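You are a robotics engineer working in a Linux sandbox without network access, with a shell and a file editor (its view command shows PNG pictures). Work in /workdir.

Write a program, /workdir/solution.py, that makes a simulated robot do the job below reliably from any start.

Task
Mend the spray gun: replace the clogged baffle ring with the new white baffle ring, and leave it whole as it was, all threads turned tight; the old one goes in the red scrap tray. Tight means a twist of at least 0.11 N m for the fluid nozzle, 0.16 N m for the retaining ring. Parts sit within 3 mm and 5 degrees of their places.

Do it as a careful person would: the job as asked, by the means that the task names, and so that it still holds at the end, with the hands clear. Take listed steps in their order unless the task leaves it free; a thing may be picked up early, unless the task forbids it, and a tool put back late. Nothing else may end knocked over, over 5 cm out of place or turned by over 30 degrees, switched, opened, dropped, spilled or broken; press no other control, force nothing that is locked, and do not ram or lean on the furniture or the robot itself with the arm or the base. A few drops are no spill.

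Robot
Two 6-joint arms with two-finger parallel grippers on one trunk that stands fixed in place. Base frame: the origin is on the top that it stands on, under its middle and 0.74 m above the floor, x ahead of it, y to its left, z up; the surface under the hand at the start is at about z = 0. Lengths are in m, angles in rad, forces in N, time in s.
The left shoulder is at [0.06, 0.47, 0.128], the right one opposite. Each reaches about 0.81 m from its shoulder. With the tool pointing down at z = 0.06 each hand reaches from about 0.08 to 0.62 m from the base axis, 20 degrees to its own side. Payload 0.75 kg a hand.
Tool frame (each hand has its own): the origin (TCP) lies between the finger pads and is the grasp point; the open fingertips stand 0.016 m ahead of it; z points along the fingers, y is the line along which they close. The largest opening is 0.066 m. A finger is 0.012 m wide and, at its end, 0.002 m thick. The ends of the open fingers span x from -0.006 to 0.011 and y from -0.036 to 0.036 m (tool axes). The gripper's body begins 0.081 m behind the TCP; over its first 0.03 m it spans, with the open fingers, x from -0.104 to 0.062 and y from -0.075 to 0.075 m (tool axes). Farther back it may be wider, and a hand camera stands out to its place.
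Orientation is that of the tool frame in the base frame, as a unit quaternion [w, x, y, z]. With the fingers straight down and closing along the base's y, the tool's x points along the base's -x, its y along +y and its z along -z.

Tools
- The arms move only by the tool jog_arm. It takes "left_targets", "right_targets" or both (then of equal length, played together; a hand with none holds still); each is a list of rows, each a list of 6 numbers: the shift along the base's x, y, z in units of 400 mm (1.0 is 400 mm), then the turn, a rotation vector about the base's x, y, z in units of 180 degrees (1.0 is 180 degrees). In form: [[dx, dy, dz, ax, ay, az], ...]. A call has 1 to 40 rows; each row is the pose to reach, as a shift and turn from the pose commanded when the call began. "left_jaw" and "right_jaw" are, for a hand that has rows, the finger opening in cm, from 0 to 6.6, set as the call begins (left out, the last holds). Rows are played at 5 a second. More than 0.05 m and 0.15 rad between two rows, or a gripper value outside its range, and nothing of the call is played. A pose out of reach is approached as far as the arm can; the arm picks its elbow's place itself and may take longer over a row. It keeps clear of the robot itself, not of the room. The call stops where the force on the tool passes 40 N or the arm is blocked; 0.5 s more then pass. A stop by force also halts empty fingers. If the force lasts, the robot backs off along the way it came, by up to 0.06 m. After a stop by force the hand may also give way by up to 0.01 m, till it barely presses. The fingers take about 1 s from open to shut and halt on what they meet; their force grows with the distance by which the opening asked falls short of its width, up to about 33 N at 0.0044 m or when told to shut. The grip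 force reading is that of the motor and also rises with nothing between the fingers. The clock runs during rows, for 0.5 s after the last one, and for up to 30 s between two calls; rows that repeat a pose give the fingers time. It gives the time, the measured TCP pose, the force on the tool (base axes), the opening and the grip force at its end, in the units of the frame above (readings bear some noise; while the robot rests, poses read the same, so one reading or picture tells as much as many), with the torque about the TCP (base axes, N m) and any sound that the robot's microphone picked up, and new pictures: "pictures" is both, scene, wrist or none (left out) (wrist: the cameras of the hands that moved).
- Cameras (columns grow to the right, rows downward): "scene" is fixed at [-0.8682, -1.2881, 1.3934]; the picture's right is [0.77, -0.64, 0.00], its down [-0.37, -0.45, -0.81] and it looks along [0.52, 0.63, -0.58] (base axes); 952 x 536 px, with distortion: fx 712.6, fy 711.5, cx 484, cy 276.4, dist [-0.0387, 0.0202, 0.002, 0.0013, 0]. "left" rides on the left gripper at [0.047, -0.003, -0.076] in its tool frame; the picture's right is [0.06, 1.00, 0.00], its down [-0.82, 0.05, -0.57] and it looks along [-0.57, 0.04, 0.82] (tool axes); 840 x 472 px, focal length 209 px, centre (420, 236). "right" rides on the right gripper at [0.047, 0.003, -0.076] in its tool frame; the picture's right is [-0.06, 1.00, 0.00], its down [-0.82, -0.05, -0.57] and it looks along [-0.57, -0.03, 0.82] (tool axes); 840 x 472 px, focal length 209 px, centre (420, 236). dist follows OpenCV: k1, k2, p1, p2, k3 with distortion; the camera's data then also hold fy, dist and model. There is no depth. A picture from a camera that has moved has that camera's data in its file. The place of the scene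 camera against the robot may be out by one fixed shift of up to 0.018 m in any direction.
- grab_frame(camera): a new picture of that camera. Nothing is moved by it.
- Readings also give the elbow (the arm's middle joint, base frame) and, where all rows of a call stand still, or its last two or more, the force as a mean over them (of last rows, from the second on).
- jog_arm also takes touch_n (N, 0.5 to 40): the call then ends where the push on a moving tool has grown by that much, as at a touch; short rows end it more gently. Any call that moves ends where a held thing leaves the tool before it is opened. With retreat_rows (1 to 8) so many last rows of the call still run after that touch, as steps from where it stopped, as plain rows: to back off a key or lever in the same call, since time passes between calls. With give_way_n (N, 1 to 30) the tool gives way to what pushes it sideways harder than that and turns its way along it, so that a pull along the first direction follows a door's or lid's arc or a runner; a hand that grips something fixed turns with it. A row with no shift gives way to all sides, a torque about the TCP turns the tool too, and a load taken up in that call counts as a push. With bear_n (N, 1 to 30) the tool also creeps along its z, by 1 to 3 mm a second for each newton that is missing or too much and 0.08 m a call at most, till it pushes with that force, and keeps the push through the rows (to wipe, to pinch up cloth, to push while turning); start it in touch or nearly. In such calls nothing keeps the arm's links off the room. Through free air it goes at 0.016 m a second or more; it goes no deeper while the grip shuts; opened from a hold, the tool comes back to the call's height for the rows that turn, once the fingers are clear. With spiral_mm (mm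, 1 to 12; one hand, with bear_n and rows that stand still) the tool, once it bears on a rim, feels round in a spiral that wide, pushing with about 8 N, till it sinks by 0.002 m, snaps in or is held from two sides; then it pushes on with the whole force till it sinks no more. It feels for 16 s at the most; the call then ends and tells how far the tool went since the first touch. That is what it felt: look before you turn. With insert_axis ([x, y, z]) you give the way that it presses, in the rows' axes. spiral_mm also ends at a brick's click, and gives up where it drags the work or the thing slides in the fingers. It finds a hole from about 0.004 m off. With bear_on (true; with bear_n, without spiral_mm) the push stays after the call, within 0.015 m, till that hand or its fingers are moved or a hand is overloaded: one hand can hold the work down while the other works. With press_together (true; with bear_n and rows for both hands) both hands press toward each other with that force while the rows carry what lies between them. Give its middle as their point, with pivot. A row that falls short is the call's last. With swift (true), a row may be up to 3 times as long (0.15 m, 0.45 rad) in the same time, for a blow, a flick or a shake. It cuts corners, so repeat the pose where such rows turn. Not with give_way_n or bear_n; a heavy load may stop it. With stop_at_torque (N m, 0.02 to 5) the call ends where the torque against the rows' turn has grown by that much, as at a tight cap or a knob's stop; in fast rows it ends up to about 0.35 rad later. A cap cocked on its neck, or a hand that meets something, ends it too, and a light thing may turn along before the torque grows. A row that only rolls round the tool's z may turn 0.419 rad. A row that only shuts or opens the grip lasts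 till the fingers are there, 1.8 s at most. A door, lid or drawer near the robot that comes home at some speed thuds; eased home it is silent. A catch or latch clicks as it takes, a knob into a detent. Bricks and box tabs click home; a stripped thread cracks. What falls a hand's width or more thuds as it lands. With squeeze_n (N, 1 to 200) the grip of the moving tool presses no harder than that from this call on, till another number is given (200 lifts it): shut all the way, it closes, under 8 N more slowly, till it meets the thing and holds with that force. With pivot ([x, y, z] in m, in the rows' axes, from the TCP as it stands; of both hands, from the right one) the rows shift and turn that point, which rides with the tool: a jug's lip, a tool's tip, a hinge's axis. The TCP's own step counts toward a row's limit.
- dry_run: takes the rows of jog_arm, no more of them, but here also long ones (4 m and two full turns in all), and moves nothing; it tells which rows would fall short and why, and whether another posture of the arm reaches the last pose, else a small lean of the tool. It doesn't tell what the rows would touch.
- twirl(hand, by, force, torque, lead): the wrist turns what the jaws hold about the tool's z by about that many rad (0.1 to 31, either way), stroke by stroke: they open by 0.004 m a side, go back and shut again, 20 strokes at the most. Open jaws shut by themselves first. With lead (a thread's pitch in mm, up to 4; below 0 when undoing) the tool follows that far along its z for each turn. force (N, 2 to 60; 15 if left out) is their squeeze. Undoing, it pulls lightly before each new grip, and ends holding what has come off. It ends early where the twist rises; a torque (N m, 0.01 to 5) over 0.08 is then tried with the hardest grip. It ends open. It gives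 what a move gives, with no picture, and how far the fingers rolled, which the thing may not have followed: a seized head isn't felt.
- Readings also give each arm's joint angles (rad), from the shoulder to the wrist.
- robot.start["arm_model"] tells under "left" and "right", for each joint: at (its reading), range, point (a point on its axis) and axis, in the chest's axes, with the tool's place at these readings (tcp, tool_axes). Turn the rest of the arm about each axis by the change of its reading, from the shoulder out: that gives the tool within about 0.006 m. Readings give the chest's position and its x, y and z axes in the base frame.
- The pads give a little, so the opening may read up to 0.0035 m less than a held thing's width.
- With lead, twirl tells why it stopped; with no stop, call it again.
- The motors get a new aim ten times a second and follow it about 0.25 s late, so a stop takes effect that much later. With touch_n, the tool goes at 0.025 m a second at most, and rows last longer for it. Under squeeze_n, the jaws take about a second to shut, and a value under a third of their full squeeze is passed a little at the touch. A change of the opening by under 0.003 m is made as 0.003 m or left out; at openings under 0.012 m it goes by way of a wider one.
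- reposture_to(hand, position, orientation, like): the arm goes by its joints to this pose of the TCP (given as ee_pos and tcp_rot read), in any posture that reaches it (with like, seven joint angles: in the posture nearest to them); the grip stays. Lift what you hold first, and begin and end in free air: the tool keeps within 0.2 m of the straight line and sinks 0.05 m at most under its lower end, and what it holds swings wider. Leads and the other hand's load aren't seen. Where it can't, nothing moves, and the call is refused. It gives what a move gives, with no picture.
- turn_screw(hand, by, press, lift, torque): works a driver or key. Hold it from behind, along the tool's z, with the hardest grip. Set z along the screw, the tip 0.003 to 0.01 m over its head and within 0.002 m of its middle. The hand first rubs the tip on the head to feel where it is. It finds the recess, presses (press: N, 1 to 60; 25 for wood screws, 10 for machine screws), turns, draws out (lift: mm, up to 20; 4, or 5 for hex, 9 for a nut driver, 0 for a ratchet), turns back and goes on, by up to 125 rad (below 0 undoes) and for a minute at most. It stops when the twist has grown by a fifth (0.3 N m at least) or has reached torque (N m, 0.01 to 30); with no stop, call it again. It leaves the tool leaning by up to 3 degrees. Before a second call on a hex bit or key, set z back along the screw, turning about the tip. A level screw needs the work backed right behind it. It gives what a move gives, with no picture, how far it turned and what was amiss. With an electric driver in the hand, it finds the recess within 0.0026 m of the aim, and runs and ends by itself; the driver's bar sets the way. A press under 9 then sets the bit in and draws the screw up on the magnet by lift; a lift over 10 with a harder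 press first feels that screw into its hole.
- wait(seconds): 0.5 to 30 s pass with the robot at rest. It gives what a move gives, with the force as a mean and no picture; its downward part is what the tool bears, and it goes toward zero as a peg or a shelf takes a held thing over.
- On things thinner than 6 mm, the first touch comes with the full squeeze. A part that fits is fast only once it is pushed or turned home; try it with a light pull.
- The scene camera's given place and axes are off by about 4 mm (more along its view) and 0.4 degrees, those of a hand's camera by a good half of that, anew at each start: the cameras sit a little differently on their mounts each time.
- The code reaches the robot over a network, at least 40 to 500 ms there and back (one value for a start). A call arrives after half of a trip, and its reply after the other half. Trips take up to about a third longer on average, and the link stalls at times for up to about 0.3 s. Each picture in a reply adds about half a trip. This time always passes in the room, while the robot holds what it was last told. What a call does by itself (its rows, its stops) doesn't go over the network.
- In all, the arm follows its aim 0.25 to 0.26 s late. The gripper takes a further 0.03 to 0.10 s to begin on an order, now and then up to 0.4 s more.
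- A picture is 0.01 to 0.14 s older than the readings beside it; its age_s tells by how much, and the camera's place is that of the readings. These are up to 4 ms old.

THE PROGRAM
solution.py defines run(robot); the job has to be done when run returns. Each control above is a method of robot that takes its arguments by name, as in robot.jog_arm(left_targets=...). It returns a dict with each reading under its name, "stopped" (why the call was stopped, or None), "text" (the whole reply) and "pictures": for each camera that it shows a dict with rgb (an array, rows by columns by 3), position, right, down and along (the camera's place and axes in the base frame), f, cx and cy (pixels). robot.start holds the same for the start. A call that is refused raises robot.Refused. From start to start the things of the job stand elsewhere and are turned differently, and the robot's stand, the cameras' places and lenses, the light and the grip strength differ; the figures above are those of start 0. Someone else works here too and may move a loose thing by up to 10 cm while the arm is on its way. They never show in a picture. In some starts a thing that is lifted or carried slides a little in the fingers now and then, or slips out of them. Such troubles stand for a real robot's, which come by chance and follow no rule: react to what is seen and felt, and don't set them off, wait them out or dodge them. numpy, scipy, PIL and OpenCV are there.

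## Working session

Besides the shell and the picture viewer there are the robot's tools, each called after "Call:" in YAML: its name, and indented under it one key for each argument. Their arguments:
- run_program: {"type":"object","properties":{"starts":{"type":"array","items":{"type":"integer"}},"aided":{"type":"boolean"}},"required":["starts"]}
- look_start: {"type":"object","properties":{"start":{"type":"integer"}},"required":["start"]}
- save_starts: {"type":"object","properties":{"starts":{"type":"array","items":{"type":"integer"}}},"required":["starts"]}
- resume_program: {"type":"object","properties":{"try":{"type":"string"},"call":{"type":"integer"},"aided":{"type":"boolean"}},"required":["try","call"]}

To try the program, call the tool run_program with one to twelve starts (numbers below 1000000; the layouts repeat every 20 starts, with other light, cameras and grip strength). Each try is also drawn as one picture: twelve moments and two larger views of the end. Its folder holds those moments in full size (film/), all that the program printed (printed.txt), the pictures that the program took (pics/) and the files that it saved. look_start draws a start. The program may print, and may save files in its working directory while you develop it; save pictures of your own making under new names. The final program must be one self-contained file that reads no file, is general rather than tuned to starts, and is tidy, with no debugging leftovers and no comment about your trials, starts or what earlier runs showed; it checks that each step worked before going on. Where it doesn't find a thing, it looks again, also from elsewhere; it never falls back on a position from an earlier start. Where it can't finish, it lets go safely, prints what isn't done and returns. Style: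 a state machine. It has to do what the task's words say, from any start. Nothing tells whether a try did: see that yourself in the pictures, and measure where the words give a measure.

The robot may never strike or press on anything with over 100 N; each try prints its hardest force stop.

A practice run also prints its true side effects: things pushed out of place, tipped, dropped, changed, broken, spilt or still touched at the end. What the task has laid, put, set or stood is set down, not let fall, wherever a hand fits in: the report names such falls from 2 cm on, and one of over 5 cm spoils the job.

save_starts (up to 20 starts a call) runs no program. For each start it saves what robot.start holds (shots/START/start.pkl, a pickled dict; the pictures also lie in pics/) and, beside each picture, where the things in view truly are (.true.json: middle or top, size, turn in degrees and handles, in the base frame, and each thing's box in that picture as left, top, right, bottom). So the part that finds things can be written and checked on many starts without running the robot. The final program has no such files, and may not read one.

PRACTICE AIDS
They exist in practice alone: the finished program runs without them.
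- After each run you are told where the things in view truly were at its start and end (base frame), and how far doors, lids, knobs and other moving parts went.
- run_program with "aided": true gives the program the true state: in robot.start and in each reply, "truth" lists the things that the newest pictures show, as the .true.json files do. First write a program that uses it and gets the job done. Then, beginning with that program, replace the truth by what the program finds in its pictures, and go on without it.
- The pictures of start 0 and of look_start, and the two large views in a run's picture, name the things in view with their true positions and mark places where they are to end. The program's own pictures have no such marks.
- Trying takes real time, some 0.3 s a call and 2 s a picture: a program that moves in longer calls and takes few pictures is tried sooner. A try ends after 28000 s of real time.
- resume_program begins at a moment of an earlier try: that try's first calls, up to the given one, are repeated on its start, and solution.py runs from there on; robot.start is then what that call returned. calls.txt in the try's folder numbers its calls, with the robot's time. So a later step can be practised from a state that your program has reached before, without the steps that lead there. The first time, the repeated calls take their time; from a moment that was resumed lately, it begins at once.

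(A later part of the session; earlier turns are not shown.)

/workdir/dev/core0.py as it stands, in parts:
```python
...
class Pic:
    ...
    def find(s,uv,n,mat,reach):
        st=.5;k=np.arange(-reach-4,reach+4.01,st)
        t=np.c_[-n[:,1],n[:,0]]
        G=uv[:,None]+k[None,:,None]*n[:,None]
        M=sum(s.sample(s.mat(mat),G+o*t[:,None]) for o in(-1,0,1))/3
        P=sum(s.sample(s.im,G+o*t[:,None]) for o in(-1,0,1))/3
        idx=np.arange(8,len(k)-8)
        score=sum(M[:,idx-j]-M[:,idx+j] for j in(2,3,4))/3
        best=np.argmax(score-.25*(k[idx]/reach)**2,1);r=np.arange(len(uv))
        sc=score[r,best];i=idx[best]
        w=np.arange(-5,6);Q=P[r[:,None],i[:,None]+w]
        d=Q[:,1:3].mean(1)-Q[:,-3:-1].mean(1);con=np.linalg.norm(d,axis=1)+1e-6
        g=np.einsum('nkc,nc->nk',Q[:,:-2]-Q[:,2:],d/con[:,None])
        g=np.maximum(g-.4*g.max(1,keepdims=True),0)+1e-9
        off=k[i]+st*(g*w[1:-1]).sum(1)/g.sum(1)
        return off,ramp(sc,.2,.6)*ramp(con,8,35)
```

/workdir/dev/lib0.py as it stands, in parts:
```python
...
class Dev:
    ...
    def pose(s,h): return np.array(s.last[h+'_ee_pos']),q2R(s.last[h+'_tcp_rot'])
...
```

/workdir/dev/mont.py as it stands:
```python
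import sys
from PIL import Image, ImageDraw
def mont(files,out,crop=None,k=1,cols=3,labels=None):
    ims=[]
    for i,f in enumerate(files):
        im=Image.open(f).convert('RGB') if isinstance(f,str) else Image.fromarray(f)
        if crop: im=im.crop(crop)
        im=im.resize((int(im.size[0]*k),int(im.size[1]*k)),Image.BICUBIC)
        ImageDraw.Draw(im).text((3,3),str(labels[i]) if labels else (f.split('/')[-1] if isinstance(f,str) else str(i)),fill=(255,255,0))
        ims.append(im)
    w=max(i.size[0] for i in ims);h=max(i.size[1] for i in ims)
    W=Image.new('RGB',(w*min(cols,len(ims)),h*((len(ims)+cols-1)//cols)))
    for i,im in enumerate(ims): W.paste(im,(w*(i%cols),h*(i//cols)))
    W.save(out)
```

View /workdir/v/a.png

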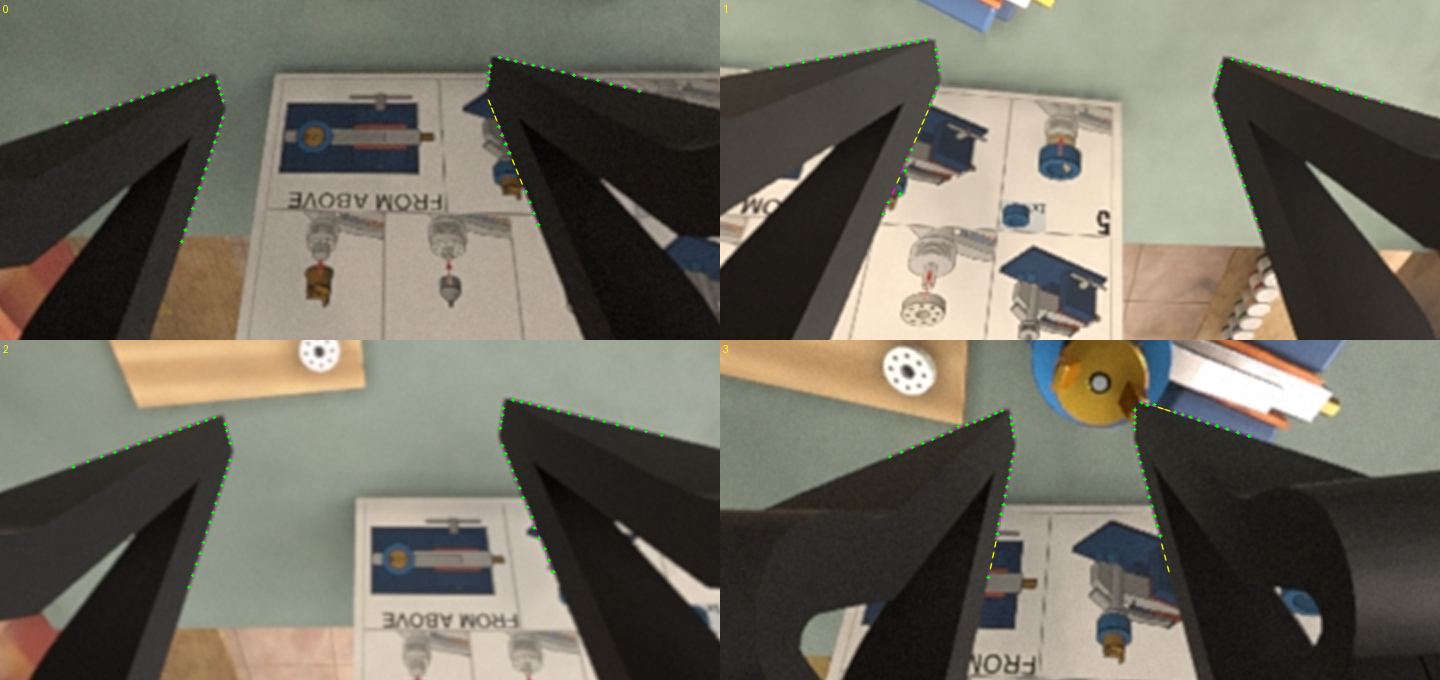

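```bash
cd /workdir; cat > src/10_geometry.py <<'E'
import cv2
import numpy as np
from scipy.spatial.transform import Rotation

MM = 0.001
DEG = np.pi / 180
UP = np.array([0.0, 0.0, 1.0])


# ---------------------------------------------------------------- geometry

def rot(vector):
    return Rotation.from_rotvec(vector).as_matrix()


def rotvec(matrix):
    return Rotation.from_matrix(matrix).as_rotvec()


def unit(vector):
    return vector / (np.linalg.norm(vector, axis=-1, keepdims=True) + 1e-12)


def ramp(x, low, high):
    return np.clip((x - low) / (high - low), 0, 1)


def wrap(angle, period=2 * np.pi):
    return (angle + period / 2) % period - period / 2


def swing(a, b):
    """The shortest rotation that takes direction a to direction b."""
    axis = np.cross(a, b)
    return rot(unit(axis) * np.arctan2(np.linalg.norm(axis), np.dot(a, b)))


def downward(heading):
    """Tool orientation with the fingers straight down, turned about the vertical."""
    return rot(UP * heading) @ np.diag([-1.0, 1.0, -1.0])


class Pose:
    """A rigid transform; calling it maps points."""

    def __init__(self, R=None, t=(0, 0, 0)):
        self.R = np.eye(3) if R is None else np.array(R, float)
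        self.t = np.array(t, float)

    @staticmethod
    def upright(x, y, z=0.0, yaw=0.0):
        return Pose(rot(UP * yaw), [x, y, z])

    def __matmul__(self, other):
        return Pose(self.R @ other.R, self.R @ other.t + self.t)

    def __call__(self, points):
        return np.asarray(points) @ self.R.T + self.t

    def inv(self):
        return Pose(self.R.T, -self.R.T @ self.t)

    def shifted(self, shift):
        return Pose(self.R, self.t + shift)

    def nudged(self, twist):
        """Turned about its own origin by twist[:3], shifted by twist[3:]."""
        return Pose(rot(twist[:3]) @ self.R, self.t + twist[3:])

    def twist_from(self, other):
        return np.r_[rotvec(self.R @ other.R.T), self.t - other.t]

    @property
    def yaw(self):
        return np.arctan2(-self.R[0, 1], self.R[1, 1])

    @property
    def tilt(self):
        return np.arccos(min(1.0, abs(self.R[2, 2])))


# ------------------------------------------------------------------ solids
# A solid gives points on its outline as seen from an eye (with their tangents and a point
# inside), and tells which other points it hides. Sizes are given in millimetres.

class Box:
    """A box with rounded edges."""

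    def __init__(self, x, y, z, colour=None, radius=0.0, spacing=6.0):
        self.low, self.high = np.sort([x, y, z], axis=1).T * MM
        self.colour, self.radius = colour, radius * MM
        self.middle = (self.low + self.high) / 2
        half = (self.high - self.low) / 2 - self.radius
        points, tangents, across = [], [], []
        for axis in range(3):
            count = int(2 * half[axis] / (spacing * MM))
            first, second = np.eye(3)[(axis + 1) % 3], np.eye(3)[(axis + 2) % 3]
            for a, b in [(1, 1), (1, -1), (-1, 1), (-1, -1)]:
                for along in (np.arange(count) + 0.5) / max(count, 1) * 2 - 1:
                    points.append(self.middle + half * (np.eye(3)[axis] * along + a * first + b * second))
                    tangents.append(np.eye(3)[axis])
                    across.append([a * first, b * second])
        self.points, self.tangents, self.across = map(np.array, (points, tangents, across))

    def outline(self, eye):
        view = np.einsum('nij,nj->ni', self.across, eye - self.points)
        sine = np.minimum(self.radius / (np.linalg.norm(view, axis=1, keepdims=True) + 1e-9), 1)
        view = unit(view)
        side = np.sign(view[:, :1] - view[:, 1:]) * view[:, ::-1] * [-1, 1]
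        normal = sine * view + np.sqrt(1 - sine ** 2) * side
        seen = normal.min(axis=1) >= 0
        points = self.points + self.radius * np.einsum('ni,nij->nj', normal, self.across)
        return points[seen], self.tangents[seen], np.tile(self.middle, (seen.sum(), 1))

    def hides(self, eye, points):
        ray = points - eye + 1e-9
        grow = 0.8 * MM - 0.3 * self.radius
        a, b = (self.low - grow - eye) / ray, (self.high + grow - eye) / ray
        return blocks(ray, np.minimum(a, b).max(axis=1), np.maximum(a, b).min(axis=1))


class Drum:
    """A cylinder about the z axis. `rims` names what of it gives a dependable edge."""

    def __init__(self, radius, z, colour=None, rims='top bottom sides', count=48):
        self.radius, (self.bottom, self.top) = radius * MM, np.array(z) * MM
        self.colour, self.rims = colour, rims.split()
        angles = np.arange(count) * 2 * np.pi / count
        self.out = np.c_[np.cos(angles), np.sin(angles), np.zeros(count)]

    def outline(self, eye):
        facing = self.out @ eye > self.radius
        middle = UP * (self.bottom + self.top) / 2
        parts = []
        for name, z, seen, inside in [('top', self.top, facing != (eye[2] > self.top), middle),
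                                      ('face', self.top, np.full(len(facing), eye[2] > self.top), UP * self.top),
                                      ('bottom', self.bottom, facing != (eye[2] < self.bottom), middle)]:
            if name in self.rims:
                out = self.out[seen]
                parts.append((out * self.radius + UP * z, np.cross(UP, out), np.tile(inside, (len(out), 1))))
        distance = np.hypot(eye[0], eye[1])
        if 'sides' in self.rims and distance > 1.3 * self.radius:
            heights = np.arange(self.bottom + 2 * MM, self.top - MM, 3 * MM)[:, None] * UP
            for sign in (-1, 1):
                angle = np.arctan2(eye[1], eye[0]) + sign * np.arccos(self.radius / distance)
                foot = self.radius * np.array([np.cos(angle), np.sin(angle), 0])
                parts.append((foot + heights, np.tile(UP, (len(heights), 1)), heights))
        return tuple(np.vstack(column) for column in zip(*parts))

    def hides(self, eye, points):
        ray = points - eye + 1e-9
        grow = 0.6 * MM
        a, b = (ray[:, :2] ** 2).sum(axis=1), ray[:, :2] @ eye[:2]
        square = b * b - a * (eye[:2] @ eye[:2] - (self.radius + grow) ** 2)
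        root = np.sqrt(np.maximum(square, 0))
        low, high = (self.bottom - grow - eye[2]) / ray[:, 2], (self.top + grow - eye[2]) / ray[:, 2]
        return (square > 0) & blocks(ray, np.maximum((-b - root) / a, np.minimum(low, high)),
                                     np.minimum((-b + root) / a, np.maximum(low, high)))


class Finger:
    """The three straight edges of a fingertip as the hand camera sees them, in the tool frame."""

    CORNERS = np.array([[13.5, 17.0, -20], [6.5, 0.4, 16], [-3.35, 0.0, 15], [-16.2, 3.6, -20]]) * MM
    colour = 'dark'

    def __init__(self, side, gap):
        self.corners = (self.CORNERS + [0, gap / 2, 0]) * [1, side, 1]

    def outline(self, eye):
        points, tangents = [], []
        for i, shares in enumerate([np.linspace(.1, .93, 14), np.linspace(.25, .75, 4), np.linspace(.07, .95, 14)]):
            edge = self.corners[i + 1] - self.corners[i]
            points.append(self.corners[i] + shares[:, None] * edge)
            tangents.append(np.tile(unit(edge), (len(shares), 1)))
        points = np.vstack(points)
        return points, np.vstack(tangents), np.tile(self.corners.mean(axis=0), (len(points), 1))

    def hides(self, eye, points):
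        return np.zeros(len(points), bool)


def blocks(ray, enter, leave):
    return (enter < leave) & (leave > 0) & (enter < 1 - 2.5 * MM / np.linalg.norm(ray, axis=1))


class Body:
    """Solids at a pose. `slack` is how far a fit may expect it to be off: turn (3), shift (3)."""

    def __init__(self, solids, pose, slack=(0,) * 6):
        self.solids, self.pose, self.slack = solids, pose, np.array(slack, float)
        self.support = self.edges = 0.0


def slack(tilt=0.0, yaw=0.0, xy=0.0, z=0.0):
    return np.array([tilt * DEG, tilt * DEG, yaw * DEG, xy * MM, xy * MM, z * MM])
E
cat > src/20_vision.py <<'E'


# ------------------------------------------------------------------ vision

class View:
    """A hand camera's picture, with maps of how much each pixel looks like each material."""

    TABLE = (-0.05, -0.12)      # log(red / green), log(blue / green) of the bench top

    def __init__(self, picture):
        self.rgb = np.asarray(picture['rgb'])
        self.focal = np.array([picture['f'], picture.get('fy', picture['f'])])
        self.centre = np.array([picture['cx'], picture['cy']]) - 0.5
        if 'dist' in picture:
            matrix = np.array([[self.focal[0], 0, self.centre[0]], [0, self.focal[1], self.centre[1]], [0, 0, 1]])
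            self.rgb = cv2.undistort(self.rgb, matrix, np.asarray(picture['dist'], float))
        self.size = np.array(self.rgb.shape[1::-1])
        image = cv2.GaussianBlur(self.rgb.astype(np.float32), (0, 0), 0.6)
        red, blue = self.chroma(image)
        bench = ((abs(red - self.TABLE[0]) < 0.075) & (abs(blue - self.TABLE[1]) < 0.1)
                 & (image[..., 1] > 60) & (image[..., 1] < 235))
        if bench.mean() > 0.03:
            cast = [self.TABLE[0] - np.median(red[bench]), 0, self.TABLE[1] - np.median(blue[bench])]
            image *= np.exp(cast).astype(np.float32)
        self.image = image
        self.red, self.blue = self.chroma(image)
        self.maps = {}
        self.fingers = np.zeros(self.rgb.shape[:2], np.uint8)

    @staticmethod
    def chroma(image):
        logs = np.log(image + 8)
        return logs[..., 0] - logs[..., 1], logs[..., 2] - logs[..., 1]

    def material(self, name):
        if name not in self.maps:
            red, blue, light = self.red, self.blue, self.image.max(axis=2)
            self.maps[name] = {
                'vice': lambda: ramp(blue, -0.02, 0.2) * ramp(red, -0.75, -0.45),
                'ring': lambda: ramp(-red, 0.25, 0.5) * ramp(blue, -0.15, 0.05),
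                'brass': lambda: ramp(-blue, 0.25, 0.6) * ramp(red, -0.25, -0.05) * ramp(-blue - 1.5 * red, -0.1, 0.15),
                'wood': lambda: ramp(red - blue, 0.15, 0.42) * ramp(-red, -0.5, -0.35),
                'orange': lambda: ramp(red, 0.15, 0.45) * ramp(-blue, 0.05, 0.2),
                'red': lambda: ramp(red, 0.15, 0.5) * ramp(blue + 0.5 * red, -0.1, 0.1),
                'white': lambda: ramp(blue, -0.27, -0.12) * ramp(-abs(red), -0.2, -0.1) * ramp(light, 110, 170),
                'dark': lambda: ramp(-light, -110, -60),
            }[name]().astype(np.float32)
        return self.maps[name]

    def project(self, points):
        """Pixels of points in the camera frame."""
        return points[..., :2] / np.maximum(points[..., 2:], 1e-3) * self.focal + self.centre

    def on_level(self, camera, pixels, z):
        """Where the rays through the pixels meet the height z, and whether they go down to it."""
        pixels = np.atleast_2d(pixels)
        rays = np.c_[(pixels - self.centre) / self.focal, np.ones(len(pixels))] @ camera.R.T
        return camera.t + rays * ((z - camera.t[2]) / np.minimum(rays[:, 2:], -1e-3)), rays[:, 2] < -0.1

    @staticmethod
    def sample(image, pixels):
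        pixels = pixels.astype(np.float32)
        return cv2.remap(image, pixels[..., 0], pixels[..., 1], cv2.INTER_LINEAR, borderMode=cv2.BORDER_REPLICATE)

    def mask_fingers(self, mount, gap):
        for side in (-1, 1):
            a, b, c, d = self.project(mount.inv()(Finger(side, gap).corners))
            far = [[self.centre[0] + side * 2000, a[1] - 25], a + [0, -12]]
            outline = np.array(far + [a, b, c, c + 4 * (d - c), [self.centre[0] + side * 2000, 2000]])
            cv2.fillPoly(self.fingers, [outline.astype(np.int32)], 1)
        self.fingers = cv2.dilate(self.fingers, np.ones((5, 5), np.uint8))

    def find_edges(self, pixels, normals, colour, reach):
        """Along each outward normal: how far off the material ends, and how surely (0 to 1)."""
        steps = np.arange(-reach - 4, reach + 4.01, 0.5)
        lines = pixels[:, None] + steps[:, None] * normals[:, None]
        sideways = (normals[:, ::-1] * [-1, 1])[:, None]
        share, shade = (sum(self.sample(image, lines + k * sideways) for k in (-1, 0, 1)) / 3
                        for image in (self.material(colour), self.image))
        inner = np.arange(8, len(steps) - 8)
        drop = sum(share[:, inner - k] - share[:, inner + k] for k in (2, 3, 4)) / 3
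        best = np.argmax(drop - 0.25 * (steps[inner] / reach) ** 2, axis=1)
        rows, window = np.arange(len(pixels)), np.arange(-5, 6)
        shade = shade[rows[:, None], inner[best][:, None] + window]
        step = shade[:, 1:3].mean(axis=1) - shade[:, -3:-1].mean(axis=1)
        slope = np.einsum('nkc,nc->nk', shade[:, :-2] - shade[:, 2:], unit(step))
        slope = np.maximum(slope - 0.4 * slope.max(axis=1, keepdims=True), 0) + 1e-9
        offsets = steps[inner[best]] + 0.5 * (slope @ window[1:-1]) / slope.sum(axis=1)
        return offsets, ramp(drop[rows, best], 0.2, 0.6) * ramp(np.linalg.norm(step, axis=1), 8, 35)

    def outlines(self, camera, bodies):
        """The outline points in sight, as (body, colour, points, pixels, outward normals)."""
        pieces = []
        for body in bodies:
            eye = body.pose.inv()(camera.t)
            for solid in body.solids:
                if solid.colour:
                    points, tangents, inside = solid.outline(eye)
                    pieces.append((body, solid, body.pose(points), tangents @ body.pose.R.T, body.pose(inside)))
        if not pieces:
            return []
        points, tangents, inside = (np.vstack([piece[k] for piece in pieces]) for k in (2, 3, 4))
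        owner = np.repeat(np.arange(len(pieces)), [len(piece[2]) for piece in pieces])
        to_camera = camera.inv()
        pixels = self.project(to_camera(points))
        normals = unit(self.project(to_camera(points + 1e-4 * tangents)) - pixels)[:, ::-1] * [-1, 1]
        normals *= np.sign(((pixels - self.project(to_camera(inside))) * normals).sum(axis=1))[:, None]
        seen = ((to_camera(points)[:, 2] > 0.02) & (pixels > 4).all(axis=1) & (pixels < self.size - 5).all(axis=1)
                & (abs((unit(points - camera.t) * tangents).sum(axis=1)) < 0.97))
        seen[seen] = self.fingers[tuple(np.round(pixels[seen]).astype(int).T[::-1])] == 0
        for body in bodies:
            local = body.pose.inv()
            eye, others = local(camera.t), local(points)
            for solid in body.solids:
                own = np.array([piece[0] is body and piece[1] is solid for piece in pieces])[owner]
                seen &= own | ~solid.hides(eye, others)
        chosen = [seen & (owner == k) for k in range(len(pieces))]
        return [(piece[0], piece[1].colour, points[c], pixels[c], normals[c])
                for piece, c in zip(pieces, chosen) if c.any()]

    def best_shift(self, camera, bodies, reach):
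        """The shift in pixels that best lays the bodies' outlines on their materials' borders."""
        steps = np.arange(-reach, reach + 1, 2.0)
        shifts = np.stack(np.meshgrid(steps, steps), axis=-1).reshape(-1, 2)
        score, count = np.zeros(len(shifts)), 1
        for _, colour, _, pixels, normals in self.outlines(camera, bodies):
            inside, outside = (self.sample(self.material(colour), shifts[:, None] + pixels + k * normals)
                               for k in (-3, 3))
            score, count = score + (inside - outside).sum(axis=1), count + len(pixels)
        return shifts[np.argmax(score / count - 0.05 * (shifts ** 2).sum(axis=1) / reach ** 2)]

    def fit(self, tool, mount, tool_slack, bodies, reaches, start=None):
        """Lay the bodies' outlines on the picture's edges by moving the tool and the bodies within
        their slack. Returns the tool's pose; updates each body's pose and support."""
        slacks = np.concatenate([tool_slack] + [body.slack for body in bodies])
        priors = [tool] + [body.pose for body in bodies]
        tool = start or tool
        for reach in reaches:
            camera = tool @ mount
            hessian, gradient = np.eye(len(slacks)), np.zeros(len(slacks))
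            for body in bodies:
                body.support = body.edges = 0.0
            for body, colour, points, pixels, normals in self.outlines(camera, bodies):
                offsets, trust = self.find_edges(pixels, normals, colour, reach)
                body.support += (trust * (abs(offsets) < 1.2)).sum()
                body.edges += len(offsets)
                depth = camera.inv()(points)[:, 2:]
                pull = np.c_[normals * self.focal, -((pixels - self.centre) * normals).sum(axis=1)] / depth @ camera.R.T
                jacobian = np.zeros((len(points), len(slacks)))
                jacobian[:, :6] = -np.c_[np.cross(points - tool.t, pull), pull]
                column = 6 * (1 + bodies.index(body))
                jacobian[:, column:column + 6] = np.c_[np.cross(points - body.pose.t, pull), pull]
                jacobian *= slacks
                spread = max(0.5, reach / 3)
                weights = trust / (spread ** 2 + offsets ** 2)
                hessian += jacobian.T @ (jacobian * weights[:, None])
                gradient += jacobian.T @ (weights * offsets)
            poses = [tool] + [body.pose for body in bodies]
            drift = np.concatenate([pose.twist_from(prior) for pose, prior in zip(poses, priors)])
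            step = np.linalg.solve(hessian, gradient - drift / np.maximum(slacks, 1e-6) * (slacks > 0)) * slacks
            tool = tool.nudged(step[:6])
            for body, twist in zip(bodies, step[6:].reshape(-1, 6)):
                body.pose = body.pose.nudged(twist)
        return tool

    def blobs(self, camera, colour, z, least=12):
        """The patches of a material, largest first, as points at the height z."""
        mask = ((self.material(colour) > 0.6) & (self.fingers == 0)).astype(np.uint8)
        count, labels, stats, _ = cv2.connectedComponentsWithStats(cv2.morphologyEx(mask, cv2.MORPH_OPEN, np.ones((2, 2))))
        found = []
        for label in sorted(range(1, count), key=lambda k: -stats[k, cv2.CC_STAT_AREA])[:20]:
            if stats[label, cv2.CC_STAT_AREA] >= least:
                points, below = self.on_level(camera, np.argwhere(labels == label)[:, ::-1], z)
                if below.all():
                    found.append(points)
        return found
E
cat > dev/tools.py <<'E'
import sys,pickle,json,glob,os
sys.path.insert(0,'/workdir/dev')
from mont import mont
import numpy as np
np.set_printoptions(precision=2,suppress=True,linewidth=200)
def load(*names):
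    src=''.join(open(f).read() for f in sorted(glob.glob('/workdir/src/*.py')) if not names or os.path.basename(f)[:2] in names)
    g=sys._getframe(1).f_globals
    exec(compile(src,'solution','exec'),g)
def draw(view,camera,bodies,crop=(200,0,650,300),k=3,reach=2):
    import cv2
    im=cv2.resize(view.rgb,None,fx=k,fy=k,interpolation=cv2.INTER_CUBIC)
    for body,colour,points,uv,n in view.outlines(camera,bodies):
        off,w=view.find_edges(uv,n,colour,reach)
        for i in range(len(uv)):
            a=(uv[i]+.5)*k-.5;t=np.array([-n[i,1],n[i,0]])*3
            cv2.line(im,tuple(((a-t)*16).astype(int)),tuple(((a+t)*16).astype(int)),(255,0,255) if w[i]>.2 else (255,255,0),1,cv2.LINE_AA,4)
            if w[i]>.2: cv2.circle(im,tuple(((a+off[i]*n[i]*k)*16).astype(int)),18,(0,255,0),-1,cv2.LINE_AA,4)
    return im[crop[1]*k:crop[3]*k,crop[0]*k:crop[2]*k]
def truth(s):
    things={}
    for c in ['scene','left','right']:
        for x in json.load(open(f'/workdir/shots/{s}/pics/000_{c}.true.json'))['things']:
            if 'size' in x: things[x['name']]=x
    return things
E
cat > dev/t1.py <<'E'
from tools import *
load('10','20')
import time
MOUNT={'right':Pose(rot([-0.4683,-0.4975,1.5752]),[.0451,.003,-.076]),'left':Pose(rot([-0.4903,-0.4607,1.4596]),[.0451,-.003,-.076])}
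VICE=[Box((-120,40),(-50,50),(0,10),'vice',3),Box((-114,-52),(15,39),(8,82),'vice',4),Box((-114,-52),(-15,-39),(8,82),'vice',4),
 Box((-113,-53),(11,15),(60,87),'orange'),Box((-113,-53),(-11,-15),(60,87),'orange'),Box((-135,0),(-11,11),(60,90)),Box((-90,0),(-8,8),(100,112)),Drum(14,(12,140)),Box((0,40),(-10,10),(40,115)),Box((-112,-52),(-66,-58),(45,55)),
 Drum(23.3,(137,161),'ring','top sides'),Drum(13.3,(161,179.4),'brass','top'),Box((8,15),(-4,4),(180,191)),Box((-8,-15),(-4,4),(180,191))]
BOARD=[Box((-110,110),(-60,60),(0,8),'wood',0,8)]
for s in range(20):
    d=pickle.load(open(f'shots/{s}/start.pkl','rb'));tr=truth(s)
    for h in ['right']:
        t0=time.time()
        v=View(d['pictures'][h]);gap=d[h+'_finger_gap']
        f=Body([Finger(1,gap),Finger(-1,gap)],Pose())
        M=v.fit(MOUNT[h],Pose(),slack(.15,.15,2,3),[f],[14,12,8,4,2,2])
        v.mask_fingers(M,gap)
        q=d[h+'_tcp_rot'];T=Pose(Rotation.from_quat(q[1:]+q[:1]).as_matrix(),d[h+'_ee_pos'])
        g=tr['retaining ring'];b=tr['gun parts board']
        B=[Body(VICE,Pose.upright(*g['centre'][:2],0,g['yaw']*DEG),slack(0,.4,.3)),Body(BOARD,Pose.upright(*b['centre'][:2],0,b['yaw']*DEG),slack(0,.4,.3))]
        sh=v.best_shift(T@M,B,40)
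        cam=T@M;r=swing(unit(cam.R@np.r_[(sh+[0,-100])/v.focal,1]),unit(cam.R@np.r_[np.array([0,-100])/v.focal,1]))
        st=Pose(r@cam.R,cam.t)@M.inv()
        W=v.fit(T,M,slack(4,4,10,10),B,[16,12,10,8,6,4,3,2,2],st)
        print(s,h,'mount',1e3*(M.t-MOUNT[h].t),round(f.support/f.edges,2),'shift',sh,'rot',W.twist_from(T)[:3]/DEG,'pos',W.twist_from(T)[3:]*1e3,[(int(b.support),int(b.edges)) for b in B],round(time.time()-t0,2))
E
PYTHONPATH=dev python3 dev/t1.py
```

```text
Traceback (most recent call last):
  File "/workdir/dev/t1.py", line 2, in <module>
    load('10','20')
    ~~~~^^^^^^^^^^^
  File "/workdir/dev/tools.py", line 9, in load
    exec(compile(src,'solution','exec'),g)
    ~~~~^^^^^^^^^^^^^^^^^^^^^^^^^^^^^^^^^^
  File "solution", line 1, in <module>
    from tools import *
    ^^^^^^^^^^
ModuleNotFoundError: No module named 'cv2'
```

```bash
cd /workdir; python3 dev/t1.py
```

```text
0 right mount [ 1.72  1.31 -2.51] 0.87 shift [14. -4.] rot [-2.64 -0.16 -0.6 ] pos [ 2.96 -5.92 -1.31] [(99, 148), (84, 84)] 0.2
1 right mount [-0.84 -2.25  1.33] 0.85 shift [-2. -6.] rot [-0.02 -0.38 -3.27] pos [-1.9   0.2  -0.42] [(136, 148), (68, 68)] 0.19
2 right mount [ 3.12  0.02 -3.79] 0.92 shift [ 6. 20.] rot [0.3  2.74 1.01] pos [-4.74 -7.99  1.26] [(61, 91), (84, 84)] 0.13
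3 right mount [-1.08 -1.69  2.36] 0.79 shift [ -4. -10.] rot [ 1.1   0.81 -2.8 ] pos [ 5.82 -3.12 -0.54] [(13, 53), (69, 69)] 0.11
4 right mount [-1.78 -0.27  3.78] 0.86 shift [ 6. -2.] rot [-1.23 -0.18 -0.53] pos [ 1.03 -1.37 -0.72] [(60, 82), (84, 84)] 0.16
5 right mount [ 1.6  -0.91 -0.49] 1.0 shift [4. 0.] rot [-0.61  0.22  0.77] pos [-0.85 -3.27  0.8 ] [(59, 95), (86, 86)] 0.16
6 right mount [-0.33  0.03  1.58] 0.94 shift [-8.  6.] rot [1.78 0.55 0.87] pos [-4.62  2.12 -0.56] [(108, 167), (85, 85)] 0.19
7 right mount [ 1.06 -0.63 -0.27] 0.79 shift [-6.  8.] rot [ 1.4  -0.35 -2.77] pos [-6.7   0.22  0.76] [(53, 90), (84, 84)] 0.15
8 right mount [-0.29  0.87  2.3 ] 0.85 shift [26.  8.] rot [-3.6  -0.39  4.33] pos [ 3.72 -5.55 -1.68] [(70, 118), (70, 70)] 0.18
9 right mount [ 0.79  2.15 -2.57] 0.93 shift [2. 2.] rot [-0.5  -0.71  1.37] pos [-1.97  1.19 -2.75] [(133, 170), (85, 85)] 0.18
10 right mount [-1.4   1.65  5.16] 0.92 shift [ 0. 14.] rot [0.88 0.82 2.95] pos [-2.67 -2.33 -0.18] [(84, 142), (71, 71)] 0.18
11 right mount [-2.76 -0.57  4.71] 0.95 shift [-16.   6.] rot [ 3.38 -0.12  1.97] pos [-9.85  5.24  0.28] [(103, 138), (85, 85)] 0.18
12 right mount [-0.37  1.63 -1.89] 1.0 shift [4. 6.] rot [-0.74  1.61 -1.74] pos [-2.67 -3.05 -1.62] [(112, 148), (85, 85)] 0.18
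13 right mount [ 2.43 -2.11 -3.85] 1.0 shift [14. 20.] rot [-1.18  2.52  3.74] pos [  0.54 -10.61   0.36] [(91, 137), (85, 85)] 0.18
14 right mount [-2.39  0.79  3.88] 0.9 shift [ 0. -2.] rot [ 0.21  1.48 -5.83] pos [-3.26 -2.66 -0.  ] [(83, 124), (85, 85)] 0.17
15 right mount [-1.96  1.47  1.79] 0.68 shift [-20.   2.] rot [ 4.98 -1.82  0.98] pos [-8.74  0.68  2.72] [(48, 108), (61, 86)] 0.14
16 right mount [ 1.53 -0.97 -0.67] 0.96 shift [-2.  2.] rot [-0.2  -0.29 -0.31] pos [-4.47  2.6  -0.86] [(120, 160), (85, 85)] 0.19
17 right mount [ 1.22 -1.75 -2.43] 0.9 shift [ -2. -12.] rot [ 0.1  -3.09 -1.54] pos [-2.42  3.48 -0.31] [(70, 116), (84, 85)] 0.18
18 right mount [-0.45 -1.64 -2.23] 1.0 shift [2. 8.] rot [0.35 0.48 2.52] pos [-0.94 -2.94  0.61] [(96, 138), (84, 84)] 0.18
19 right mount [-1.44  0.53 -0.49] 0.82 shift [ 2. 16.] rot [0.38 2.68 2.25] pos [-0.94 -4.93 -0.56] [(116, 170), (80, 84)] 0.19
```

```bash
cd /workdir; cat > src/30_models.py <<'E'


# ------------------------------------------------------------------ things
# The gun's frame stands on the bench under the spray axis, with x away from the grip.
# A part's frame is at the middle of its underside.

VICE = [Box((-120, 40), (-50, 50), (0, 10), 'vice', 3),
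        Box((-114, -52), (15, 39), (8, 82), 'vice', 4), Box((-114, -52), (-15, -39), (8, 82), 'vice', 4),
        Box((-113, -53), (11, 15), (60, 87), 'orange'), Box((-113, -53), (-11, -15), (60, 87), 'orange'),
        Box((-135, 0), (-11, 11), (60, 90)), Box((-90, 0), (-8, 8), (100, 112)), Box((0, 40), (-10, 10), (40, 115)),
        Box((-112, -52), (-66, -58), (45, 55)), Drum(14, (12, 140))]
BOARD = [Box((-110, 110), (-60, 60), (0, 8), 'wood', spacing=8)]
HEAD = [Drum(23.3, (137, 161), 'ring', 'top sides'), Drum(13.3, (161, 179.4), 'brass', 'top'),
        Box((8, 15), (-4, 4), (180, 191)), Box((-8, -15), (-4, 4), (180, 191))]
MOUNTS = {'right': Pose(rot([-0.4683, -0.4975, 1.5752]), [0.0451, 0.003, -0.076]),
          'left': Pose(rot([-0.4903, -0.4607, 1.4596]), [0.0451, -0.003, -0.076])}
E
cat > dev/harness.py <<'E'


import pickle as _pickle
class Recorder:
    def __init__(s, robot):
        s._r = robot; s.Refused = robot.Refused; s.start = robot.start; s.log = []; s.n = 0; s.note = {}
        s._keep('start', {}, robot.start)
    def _keep(s, name, kw, rep):
        d = {k: v for k, v in rep.items() if k != 'pictures'}
        d['pictures'] = {c: {k: v for k, v in p.items() if k != 'rgb'} for c, p in (rep.get('pictures') or {}).items()}
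        for c, p in (rep.get('pictures') or {}).items():
            d['pictures'][c]['sum'] = int(np.asarray(p['rgb'])[::7, ::7].sum())
        d['call'] = name; d['args'] = kw; d['n'] = s.n
        s.log.append(d)
    def __getattr__(s, name):
        f = getattr(s._r, name)
        def g(**kw):
            rep = f(**kw); s.n += 1; s._keep(name, kw, rep); return rep
        return g
    def save(s):
        _pickle.dump(s.log, open('log.pkl', 'wb'))
E
cat > dev/exp_base.py <<'E'

np.set_printoptions(precision=2,suppress=True,linewidth=200)
class H:
    def __init__(s,robot,side,state=None):
        s.r=robot;s.side=side;s.rep=robot.start;s.err=np.zeros(6);s.mount=MOUNTS[side];s.bodies=[];s.fits=[];s.held=None
    def g(s,k): return s.rep[s.side+'_'+k]
    @property
    def read(s):
        q=list(s.g('tcp_rot'));return Pose(Rotation.from_quat(q[1:]+q[:1]).as_matrix(),s.g('ee_pos'))
    @property
    def tool(s): return s.read.nudged(s.err)
    def jog(s,tw,hold=0,step=.03,rstep=.12,jaw=None,**kw):
        tw=np.array(tw,float);n=max(1,int(np.ceil(max(np.linalg.norm(tw[3:])/step,np.linalg.norm(tw[:3])/rstep))))
        rows=[[float(x) for x in np.r_[tw[3:]/.4,tw[:3]/np.pi]*min(i,n)/n] for i in range(1,n+1+hold)]
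        if jaw is not None: kw[s.side+'_jaw']=jaw
        s.rep=s.r.jog_arm(**{s.side+'_targets':rows},**kw);return s.rep
    def todo(s,T): return Pose(rot(s.err[:3]).T@T.R,T.t-s.err[3:]).twist_from(s.read)
    def move(s,T,**kw): return s.jog(s.todo(T),**kw)
    def settle(s,T,tol=.5,n=8):
        for i in range(n):
            d=s.todo(T)
            if np.linalg.norm(d[3:])<tol*MM and np.linalg.norm(d[:3])<tol*.8*DEG: break
            s.jog(d*(1 if i<2 else .8))
        print('  settle',i,d[:3]/DEG,d[3:]/MM)
    def view(s):
        rep=s.r.grab_frame(camera=s.side);
        if s.side+'_ee_pos' in rep: s.rep=rep
        v=View(rep['pictures'][s.side]);v.mask_fingers(s.mount,s.g('finger_gap'));return v
    def calib(s,v):
        gap=s.g('finger_gap');v.fingers[:]=0
        f=Body([Finger(1,gap),Finger(-1,gap)],Pose())
        s.mount=v.fit(MOUNTS[s.side],Pose(),slack(.15,.15,2,3),[f],[14,12,8,4,2,2]);v.mask_fingers(s.mount,gap)
    def look(s,wide=False,v=None,tag=''):
        v=v or s.view();T=s.tool;M=s.mount;st=None
        B=list(s.bodies)
        if s.held is not None: B.append(Body(s.held,T))
        if wide:
            cam=T@M;sh=v.best_shift(cam,B,40)
            r=swing(unit(cam.R@np.r_[(sh+[0,-100])/v.focal,1]),unit(cam.R@np.r_[np.array([0,-100])/v.focal,1]))
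            st=Pose(r@cam.R,cam.t)@M.inv()
        W=v.fit(T,M,slack(4,4,10,10) if wide else slack(1,1,3,3),B,[16,12,10,8,6,4,3,2,2] if wide else [8,6,4,3,2,2],st)
        s.err=W.twist_from(s.read)
        print('look',tag,s.r.n,'at',W.t/MM,'err',s.err[:3]/DEG,s.err[3:]/MM,[(int(b.support),int(b.edges)) for b in s.bodies])
        s.r.log[-1]['fit']=(W.R,W.t,M.R,M.t,[(b.pose.R,b.pose.t) for b in s.bodies]);s.r.log[-1]['tag']=tag
        return v
    def show(s,t=''):
        l=s.rep;T=s.tool
        print(t,s.r.n,'t',l['time'],T.t/MM,rotvec(T.R@downward(0).T)/DEG,'F',s.g('wrist_force'),'T',s.g('wrist_torque'),'gap',s.g('finger_gap'),s.g('grasp_force'),l['stopped'])
        keys=('time','left_','right_','chest','left j','right j')
        x=[ln for ln in l['text'].split('\n') if not ln.startswith(keys)]
        if x: print('    >>',x)
    def tr(s,*names):
        for t in s.r.log[-1].get('truth',[]):
            if any(n in t['name'] for n in names): print('    TRUE',t['name'],t.get('centre'),t.get('yaw'),t.get('tilt'),t.get('foot_top_z'),t.get('size'))
    def state(s): return dict(err=s.err,mount=(s.mount.R,s.mount.t),poses=[(b.pose.R,b.pose.t) for b in s.bodies])
def setup(robot):
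    tr={t['name']:t for t in robot.start['truth']}
    L=H(robot,'left');L.move(Pose(downward(0),[.25,.42,.3]))
    h=H(robot,'right');h.rep=L.rep
    g=tr['retaining ring'];b=tr['gun parts board']
    h.bodies=[Body(VICE+HEAD,Pose.upright(*g['centre'][:2],0,g['yaw']*DEG)),Body(BOARD,Pose.upright(*b['centre'][:2],0,b['yaw']*DEG),slack(0,.4,.5))]
    G=h.bodies[0].pose
    h.move(Pose(downward(0),G([0,0,.27])));v=h.view();h.calib(v);h.look(True,v)
    return h,G
def run(robot):
    r=Recorder(robot)
    try: experiment(r)
    finally: r.save()
E
cat > dev/e3.py <<'E'
def experiment(r):
    h,G=setup(r)
    at=lambda z,a=0:Pose(downward(a),G([0,0,z*MM]))
    h.settle(at(225),1);h.look(True);h.settle(at(215));h.look()
    h.move(at(170),step=.015);h.look();h.settle(at(160));h.look();h.settle(at(160));h.look();h.show('pre')
    h.jog(np.zeros(6),jaw=0,squeeze_n=15);h.show('grip');h.look();h.tr('ring','cap')
    for i in range(8):
        h.rep=r.twirl(hand='right',by=-3.0,force=25,lead=-1.5);h.show('twirl');h.look();h.tr('retain','cap')
        if h.g('finger_gap')<.05: break
    h.jog([0,0,0,0,0,.02],step=.005);h.show('lift');h.look();h.tr('retain','cap')
    h.jog([0,0,0,0,0,.03],step=.005);h.show('lift');h.look();h.tr('retain','cap')
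E
cat > dev/mk.sh <<'E'
#!/bin/bash
cd /workdir; cat src/10* src/20* src/30* dev/harness.py dev/exp_base.py "$@" > solution.py; python3 -m py_compile solution.py
E
chmod +x dev/mk.sh; dev/mk.sh dev/e3.py
```

```text
(no output)
```

Call:
run_program:
  starts: [9]
  aided: true

```text
start 9: the program ran to its end; ended at 118 s after 38 calls; force stops 0; side effects: none; picture: runs/004_start9/film.png
truly, at the start (base frame, m): spray gun vice middle [0.196, 0.033, 0.083], turned -83.0 degrees; white baffle ring middle [0.27, -0.223, 0.019], turned -99.0 degrees; brass air cap middle [0.21, -0.021, 0.173], turned -83.0 degrees; fluid nozzle middle [0.21, -0.021, 0.167], turned -83.0 degrees; retaining ring middle [0.21, -0.021, 0.149], turned -83.0 degrees; red scrap tray inside top [0.232, 0.271, 0.004], turned -106.0 degrees; spray gun leaflet middle [0.496, -0.059, 0.133], turned -97.0 degrees; gun parts board middle [0.238, -0.293, 0.011], turned -99.0 degrees; red scrap tray middle [0.232, 0.271, 0.014], turned -106.0 degrees
truly, at the end (base frame, m): spray gun vice middle [0.196, 0.032, 0.083], turned -83.0 degrees; white baffle ring middle [0.27, -0.223, 0.019], turned -99.0 degrees; brass air cap middle [0.21, -0.021, 0.173], turned -83.0 degrees; fluid nozzle middle [0.21, -0.021, 0.167], turned -83.0 degrees; retaining ring middle [0.21, -0.021, 0.15], turned 60.0 degrees; red scrap tray inside top [0.232, 0.271, 0.004], turned -106.0 degrees; spray gun leaflet middle [0.496, -0.059, 0.133], turned -97.0 degrees; red scrap tray middle [0.232, 0.271, 0.014], turned -106.0 degrees; gun parts board middle [0.238, -0.293, 0.011], turned -99.0 degrees
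9] -83.0 0 [0.137, 0.161] [0.047, 0.047, 0.024]
twirl 29 t 87.4 [206.28 -19.82 163.98] [   0.3     0.69 -121.36] F [-2.2, -6.6, -2.3] T [0.26, 0.03, 0.01] gap 0.0661 0.0 None
    >> ['fingers rolled: -2.478', 'strokes: 5']
look  30 at [210.43 -18.72 163.2 ] err [-0.83 -1.32  2.34] [ 1.43  3.68 -4.8 ] [(81, 104), (35, 35)]
    TRUE brass air cap [0.21, -0.021, 0.173] -83.0 0 [0.154, 0.191] [0.033, 0.033, 0.037]
    TRUE retaining ring [0.21, -0.021, 0.15] 60.0 0 [0.138, 0.162] [0.047, 0.047, 0.024]
twirl 31 t 110.9 [211.63 -20.82 205.5 ] [  -0.06   -0.33 -111.74] F [-3.8, -11.1, -6.1] T [0.28, -0.01, 0.05] gap 0.0661 0.1 the force on the tool changed by as much as was asked; the commanded pose is now the measured one
    >> ['stopped: the force on the tool changed by as much as was asked; the commanded pose is now the measured one', 'fingers rolled: 0.0', 'strokes: 0']
look  32 at [211.35 -20.46 205.54] err [-0.78 -1.26  2.41] [ 1.15  4.04 -4.76] [(112, 130), (47, 47)]
    TRUE brass air cap [0.21, -0.021, 0.173] -83.0 0 [0.154, 0.191] [0.033, 0.033, 0.037]
    TRUE retaining ring [0.21, -0.021, 0.15] 60.0 0 [0.138, 0.162] [0.047, 0.047, 0.024]
twirl 33 t 114.7 [211.85 -19.26 207.64] [   0.3     0.17 -111.57] F [-0.1, -1.8, -2.4] T [0.18, 0.02, 0.01] gap 0.0 16.9 the jaws are shut, and hold nothing
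    >> ['fingers rolled: 0.0', 'strokes: 0', 'stopped: the jaws are shut, and hold nothing']
look  34 at [211.5  -19.54 207.97] err [-0.68 -1.42  2.22] [ 0.8   3.76 -4.43] [(90, 107), (0, 0)]
    TRUE brass air cap [0.21, -0.021, 0.173] -83.0 0 [0.154, 0.191] [0.033, 0.033, 0.037]
    TRUE retaining ring [0.21, -0.021, 0.15] 60.0 0 [0.138, 0.162] [0.047, 0.047, 0.024]
lift 35 t 116.3 [210.8  -21.64 229.27] [   0.53    0.16 -111.7 ] F [-5.4, -15.1, -7.9] T [0.23, -0.02, 0.0] gap 0.0 16.4 None
look  36 at [210.74 -21.85 228.73] err [-0.51 -1.43  2.13] [ 0.74  3.55 -4.97] [(93, 110), (0, 0)]
    TRUE brass air cap [0.21, -0.021, 0.173] -83.0 0 [0.154, 0.191] [0.033, 0.033, 0.037]
    TRUE retaining ring [0.21, -0.021, 0.15] 60.0 0 [0.138, 0.162] [0.047, 0.047, 0.024]
lift 37 t 118.3 [211.24 -21.05 258.73] [   0.79    0.19 -111.78] F [-5.6, -17.1, -8.8] T [0.25, -0.07, 0.06] gap 0.0 16.2 None
look  38 at [211.35 -20.   259.18] err [-0.65 -1.21  2.02] [ 0.85  4.6  -4.52] [(102, 121), (0, 0)]
    TRUE brass air cap [0.21, -0.021, 0.173] -83.0 0 [0.154, 0.191] [0.033, 0.033, 0.037]
    TRUE retaining ring [0.21, -0.021, 0.15] 60.0 0 [0.138, 0.162] [0.047, 0.047, 0.024]
```

```bash
cd /workdir; d=$(ls -d runs/* | tail -1); echo $d; head -c 5000 $d/printed.txt; ls $d/pics | grep png | tr '\n' ' '
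```

```text
runs/004_start9
look  3 at [204.3  -22.15 268.53] err [-0.4  -1.08  1.37] [-4.    2.55 -1.57] [(87, 127), (84, 86)]
  settle 6 [ 0.06 -0.18  0.  ] [0.5  0.25 0.57]
look  10 at [210.18 -21.06 223.13] err [-0.62 -1.27  1.75] [-3.32  2.74 -2.87] [(95, 131), (77, 77)]
  settle 7 [-0.07 -0.21 -0.04] [-0.08  0.36 -0.03]
look  18 at [210.19 -21.33 214.71] err [-0.57 -1.21  1.79] [-3.21  2.77 -3.19] [(95, 127), (60, 60)]
look  20 at [210.81 -20.54 173.58] err [-0.52 -1.21  1.94] [-2.59  2.36 -4.12] [(90, 121), (51, 51)]
  settle 4 [-0.05  0.07  0.01] [ 0.39 -0.06  0.02]
look  25 at [210.07 -21.16 159.76] err [-0.65 -1.05  2.11] [-2.13  2.14 -4.34] [(66, 116), (50, 50)]
  settle 0 [ 0.07 -0.1  -0.17] [-0.07  0.16  0.24]
look  26 at [210.17 -21.13 159.66] err [-0.65 -1.03  2.16] [-2.03  2.17 -4.44] [(67, 116), (50, 50)]
pre 26 t 19.4 [210.17 -21.13 159.66] [-0.08  0.11  0.22] F [-2.1, -3.6, 0.8] T [-0.27, -0.02, 0.03] gap 0.0661 0.0 None
grip 27 t 21.4 [210.17 -20.63 159.66] [-0.08  0.11  0.22] F [-3.8, -10.1, -0.8] T [0.09, -0.01, 0.0] gap 0.0459 13.2 None
look  28 at [209.48 -20.22 160.08] err [-0.6  -1.29  2.01] [-2.72  2.58 -4.02] [(68, 105), (49, 49)]
    TRUE white baffle ring [0.27, -0.223, 0.019] -99.0 0 [0.014, 0.023] [0.033, 0.033, 0.009]
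    TRUE brass air cap [0.21, -0.021, 0.173] -83.0 0 [0.154, 0.191] [0.033, 0.033, 0.037]
    TRUE retaining ring [0.21, -0.021, 0.149] -83.0 0 [0.137, 0.161] [0.047, 0.047, 0.024]
twirl 29 t 87.4 [206.28 -19.82 163.98] [   0.3     0.69 -121.36] F [-2.2, -6.6, -2.3] T [0.26, 0.03, 0.01] gap 0.0661 0.0 None
    >> ['fingers rolled: -2.478', 'strokes: 5']
look  30 at [210.43 -18.72 163.2 ] err [-0.83 -1.32  2.34] [ 1.43  3.68 -4.8 ] [(81, 104), (35, 35)]
    TRUE brass air cap [0.21, -0.021, 0.173] -83.0 0 [0.154, 0.191] [0.033, 0.033, 0.037]
    TRUE retaining ring [0.21, -0.021, 0.15] 60.0 0 [0.138, 0.162] [0.047, 0.047, 0.024]
twirl 31 t 110.9 [211.63 -20.82 205.5 ] [  -0.06   -0.33 -111.74] F [-3.8, -11.1, -6.1] T [0.28, -0.01, 0.05] gap 0.0661 0.1 the force on the tool changed by as much as was asked; the commanded pose is now the measured one
    >> ['stopped: the force on the tool changed by as much as was asked; the commanded pose is now the measured one', 'fingers rolled: 0.0', 'strokes: 0']
look  32 at [211.35 -20.46 205.54] err [-0.78 -1.26  2.41] [ 1.15  4.04 -4.76] [(112, 130), (47, 47)]
    TRUE brass air cap [0.21, -0.021, 0.173] -83.0 0 [0.154, 0.191] [0.033, 0.033, 0.037]
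    TRUE retaining ring [0.21, -0.021, 0.15] 60.0 0 [0.138, 0.162] [0.047, 0.047, 0.024]
twirl 33 t 114.7 [211.85 -19.26 207.64] [   0.3     0.17 -111.57] F [-0.1, -1.8, -2.4] T [0.18, 0.02, 0.01] gap 0.0 16.9 the jaws are shut, and hold nothing
    >> ['fingers rolled: 0.0', 'strokes: 0', 'stopped: the jaws are shut, and hold nothing']
look  34 at [211.5  -19.54 207.97] err [-0.68 -1.42  2.22] [ 0.8   3.76 -4.43] [(90, 107), (0, 0)]
    TRUE brass air cap [0.21, -0.021, 0.173] -83.0 0 [0.154, 0.191] [0.033, 0.033, 0.037]
    TRUE retaining ring [0.21, -0.021, 0.15] 60.0 0 [0.138, 0.162] [0.047, 0.047, 0.024]
lift 35 t 116.3 [210.8  -21.64 229.27] [   0.53    0.16 -111.7 ] F [-5.4, -15.1, -7.9] T [0.23, -0.02, 0.0] gap 0.0 16.4 None
look  36 at [210.74 -21.85 228.73] err [-0.51 -1.43  2.13] [ 0.74  3.55 -4.97] [(93, 110), (0, 0)]
    TRUE brass air cap [0.21, -0.021, 0.173] -83.0 0 [0.154, 0.191] [0.033, 0.033, 0.037]
    TRUE retaining ring [0.21, -0.021, 0.15] 60.0 0 [0.138, 0.162] [0.047, 0.047, 0.024]
lift 37 t 118.3 [211.24 -21.05 258.73] [   0.79    0.19 -111.78] F [-5.6, -17.1, -8.8] T [0.25, -0.07, 0.06] gap 0.0 16.2 None
look  38 at [211.35 -20.   259.18] err [-0.65 -1.21  2.02] [ 0.85  4.6  -4.52] [(102, 121), (0, 0)]
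    TRUE brass air cap [0.21, -0.021, 0.173] -83.0 0 [0.154, 0.191] [0.033, 0.033, 0.037]
    TRUE retaining ring [0.21, -0.021, 0.15] 60.0 0 [0.138, 0.162] [0.047, 0.047, 0.024]
000_left.png 000_right.png 000_scene.png 003_right.png 011_right.png 020_right.png 023_right.png 028_right.png 029_right.png 032_right.png 035_right.png 038_right.png 040_right.png 042_right.png 045_right.png 
```

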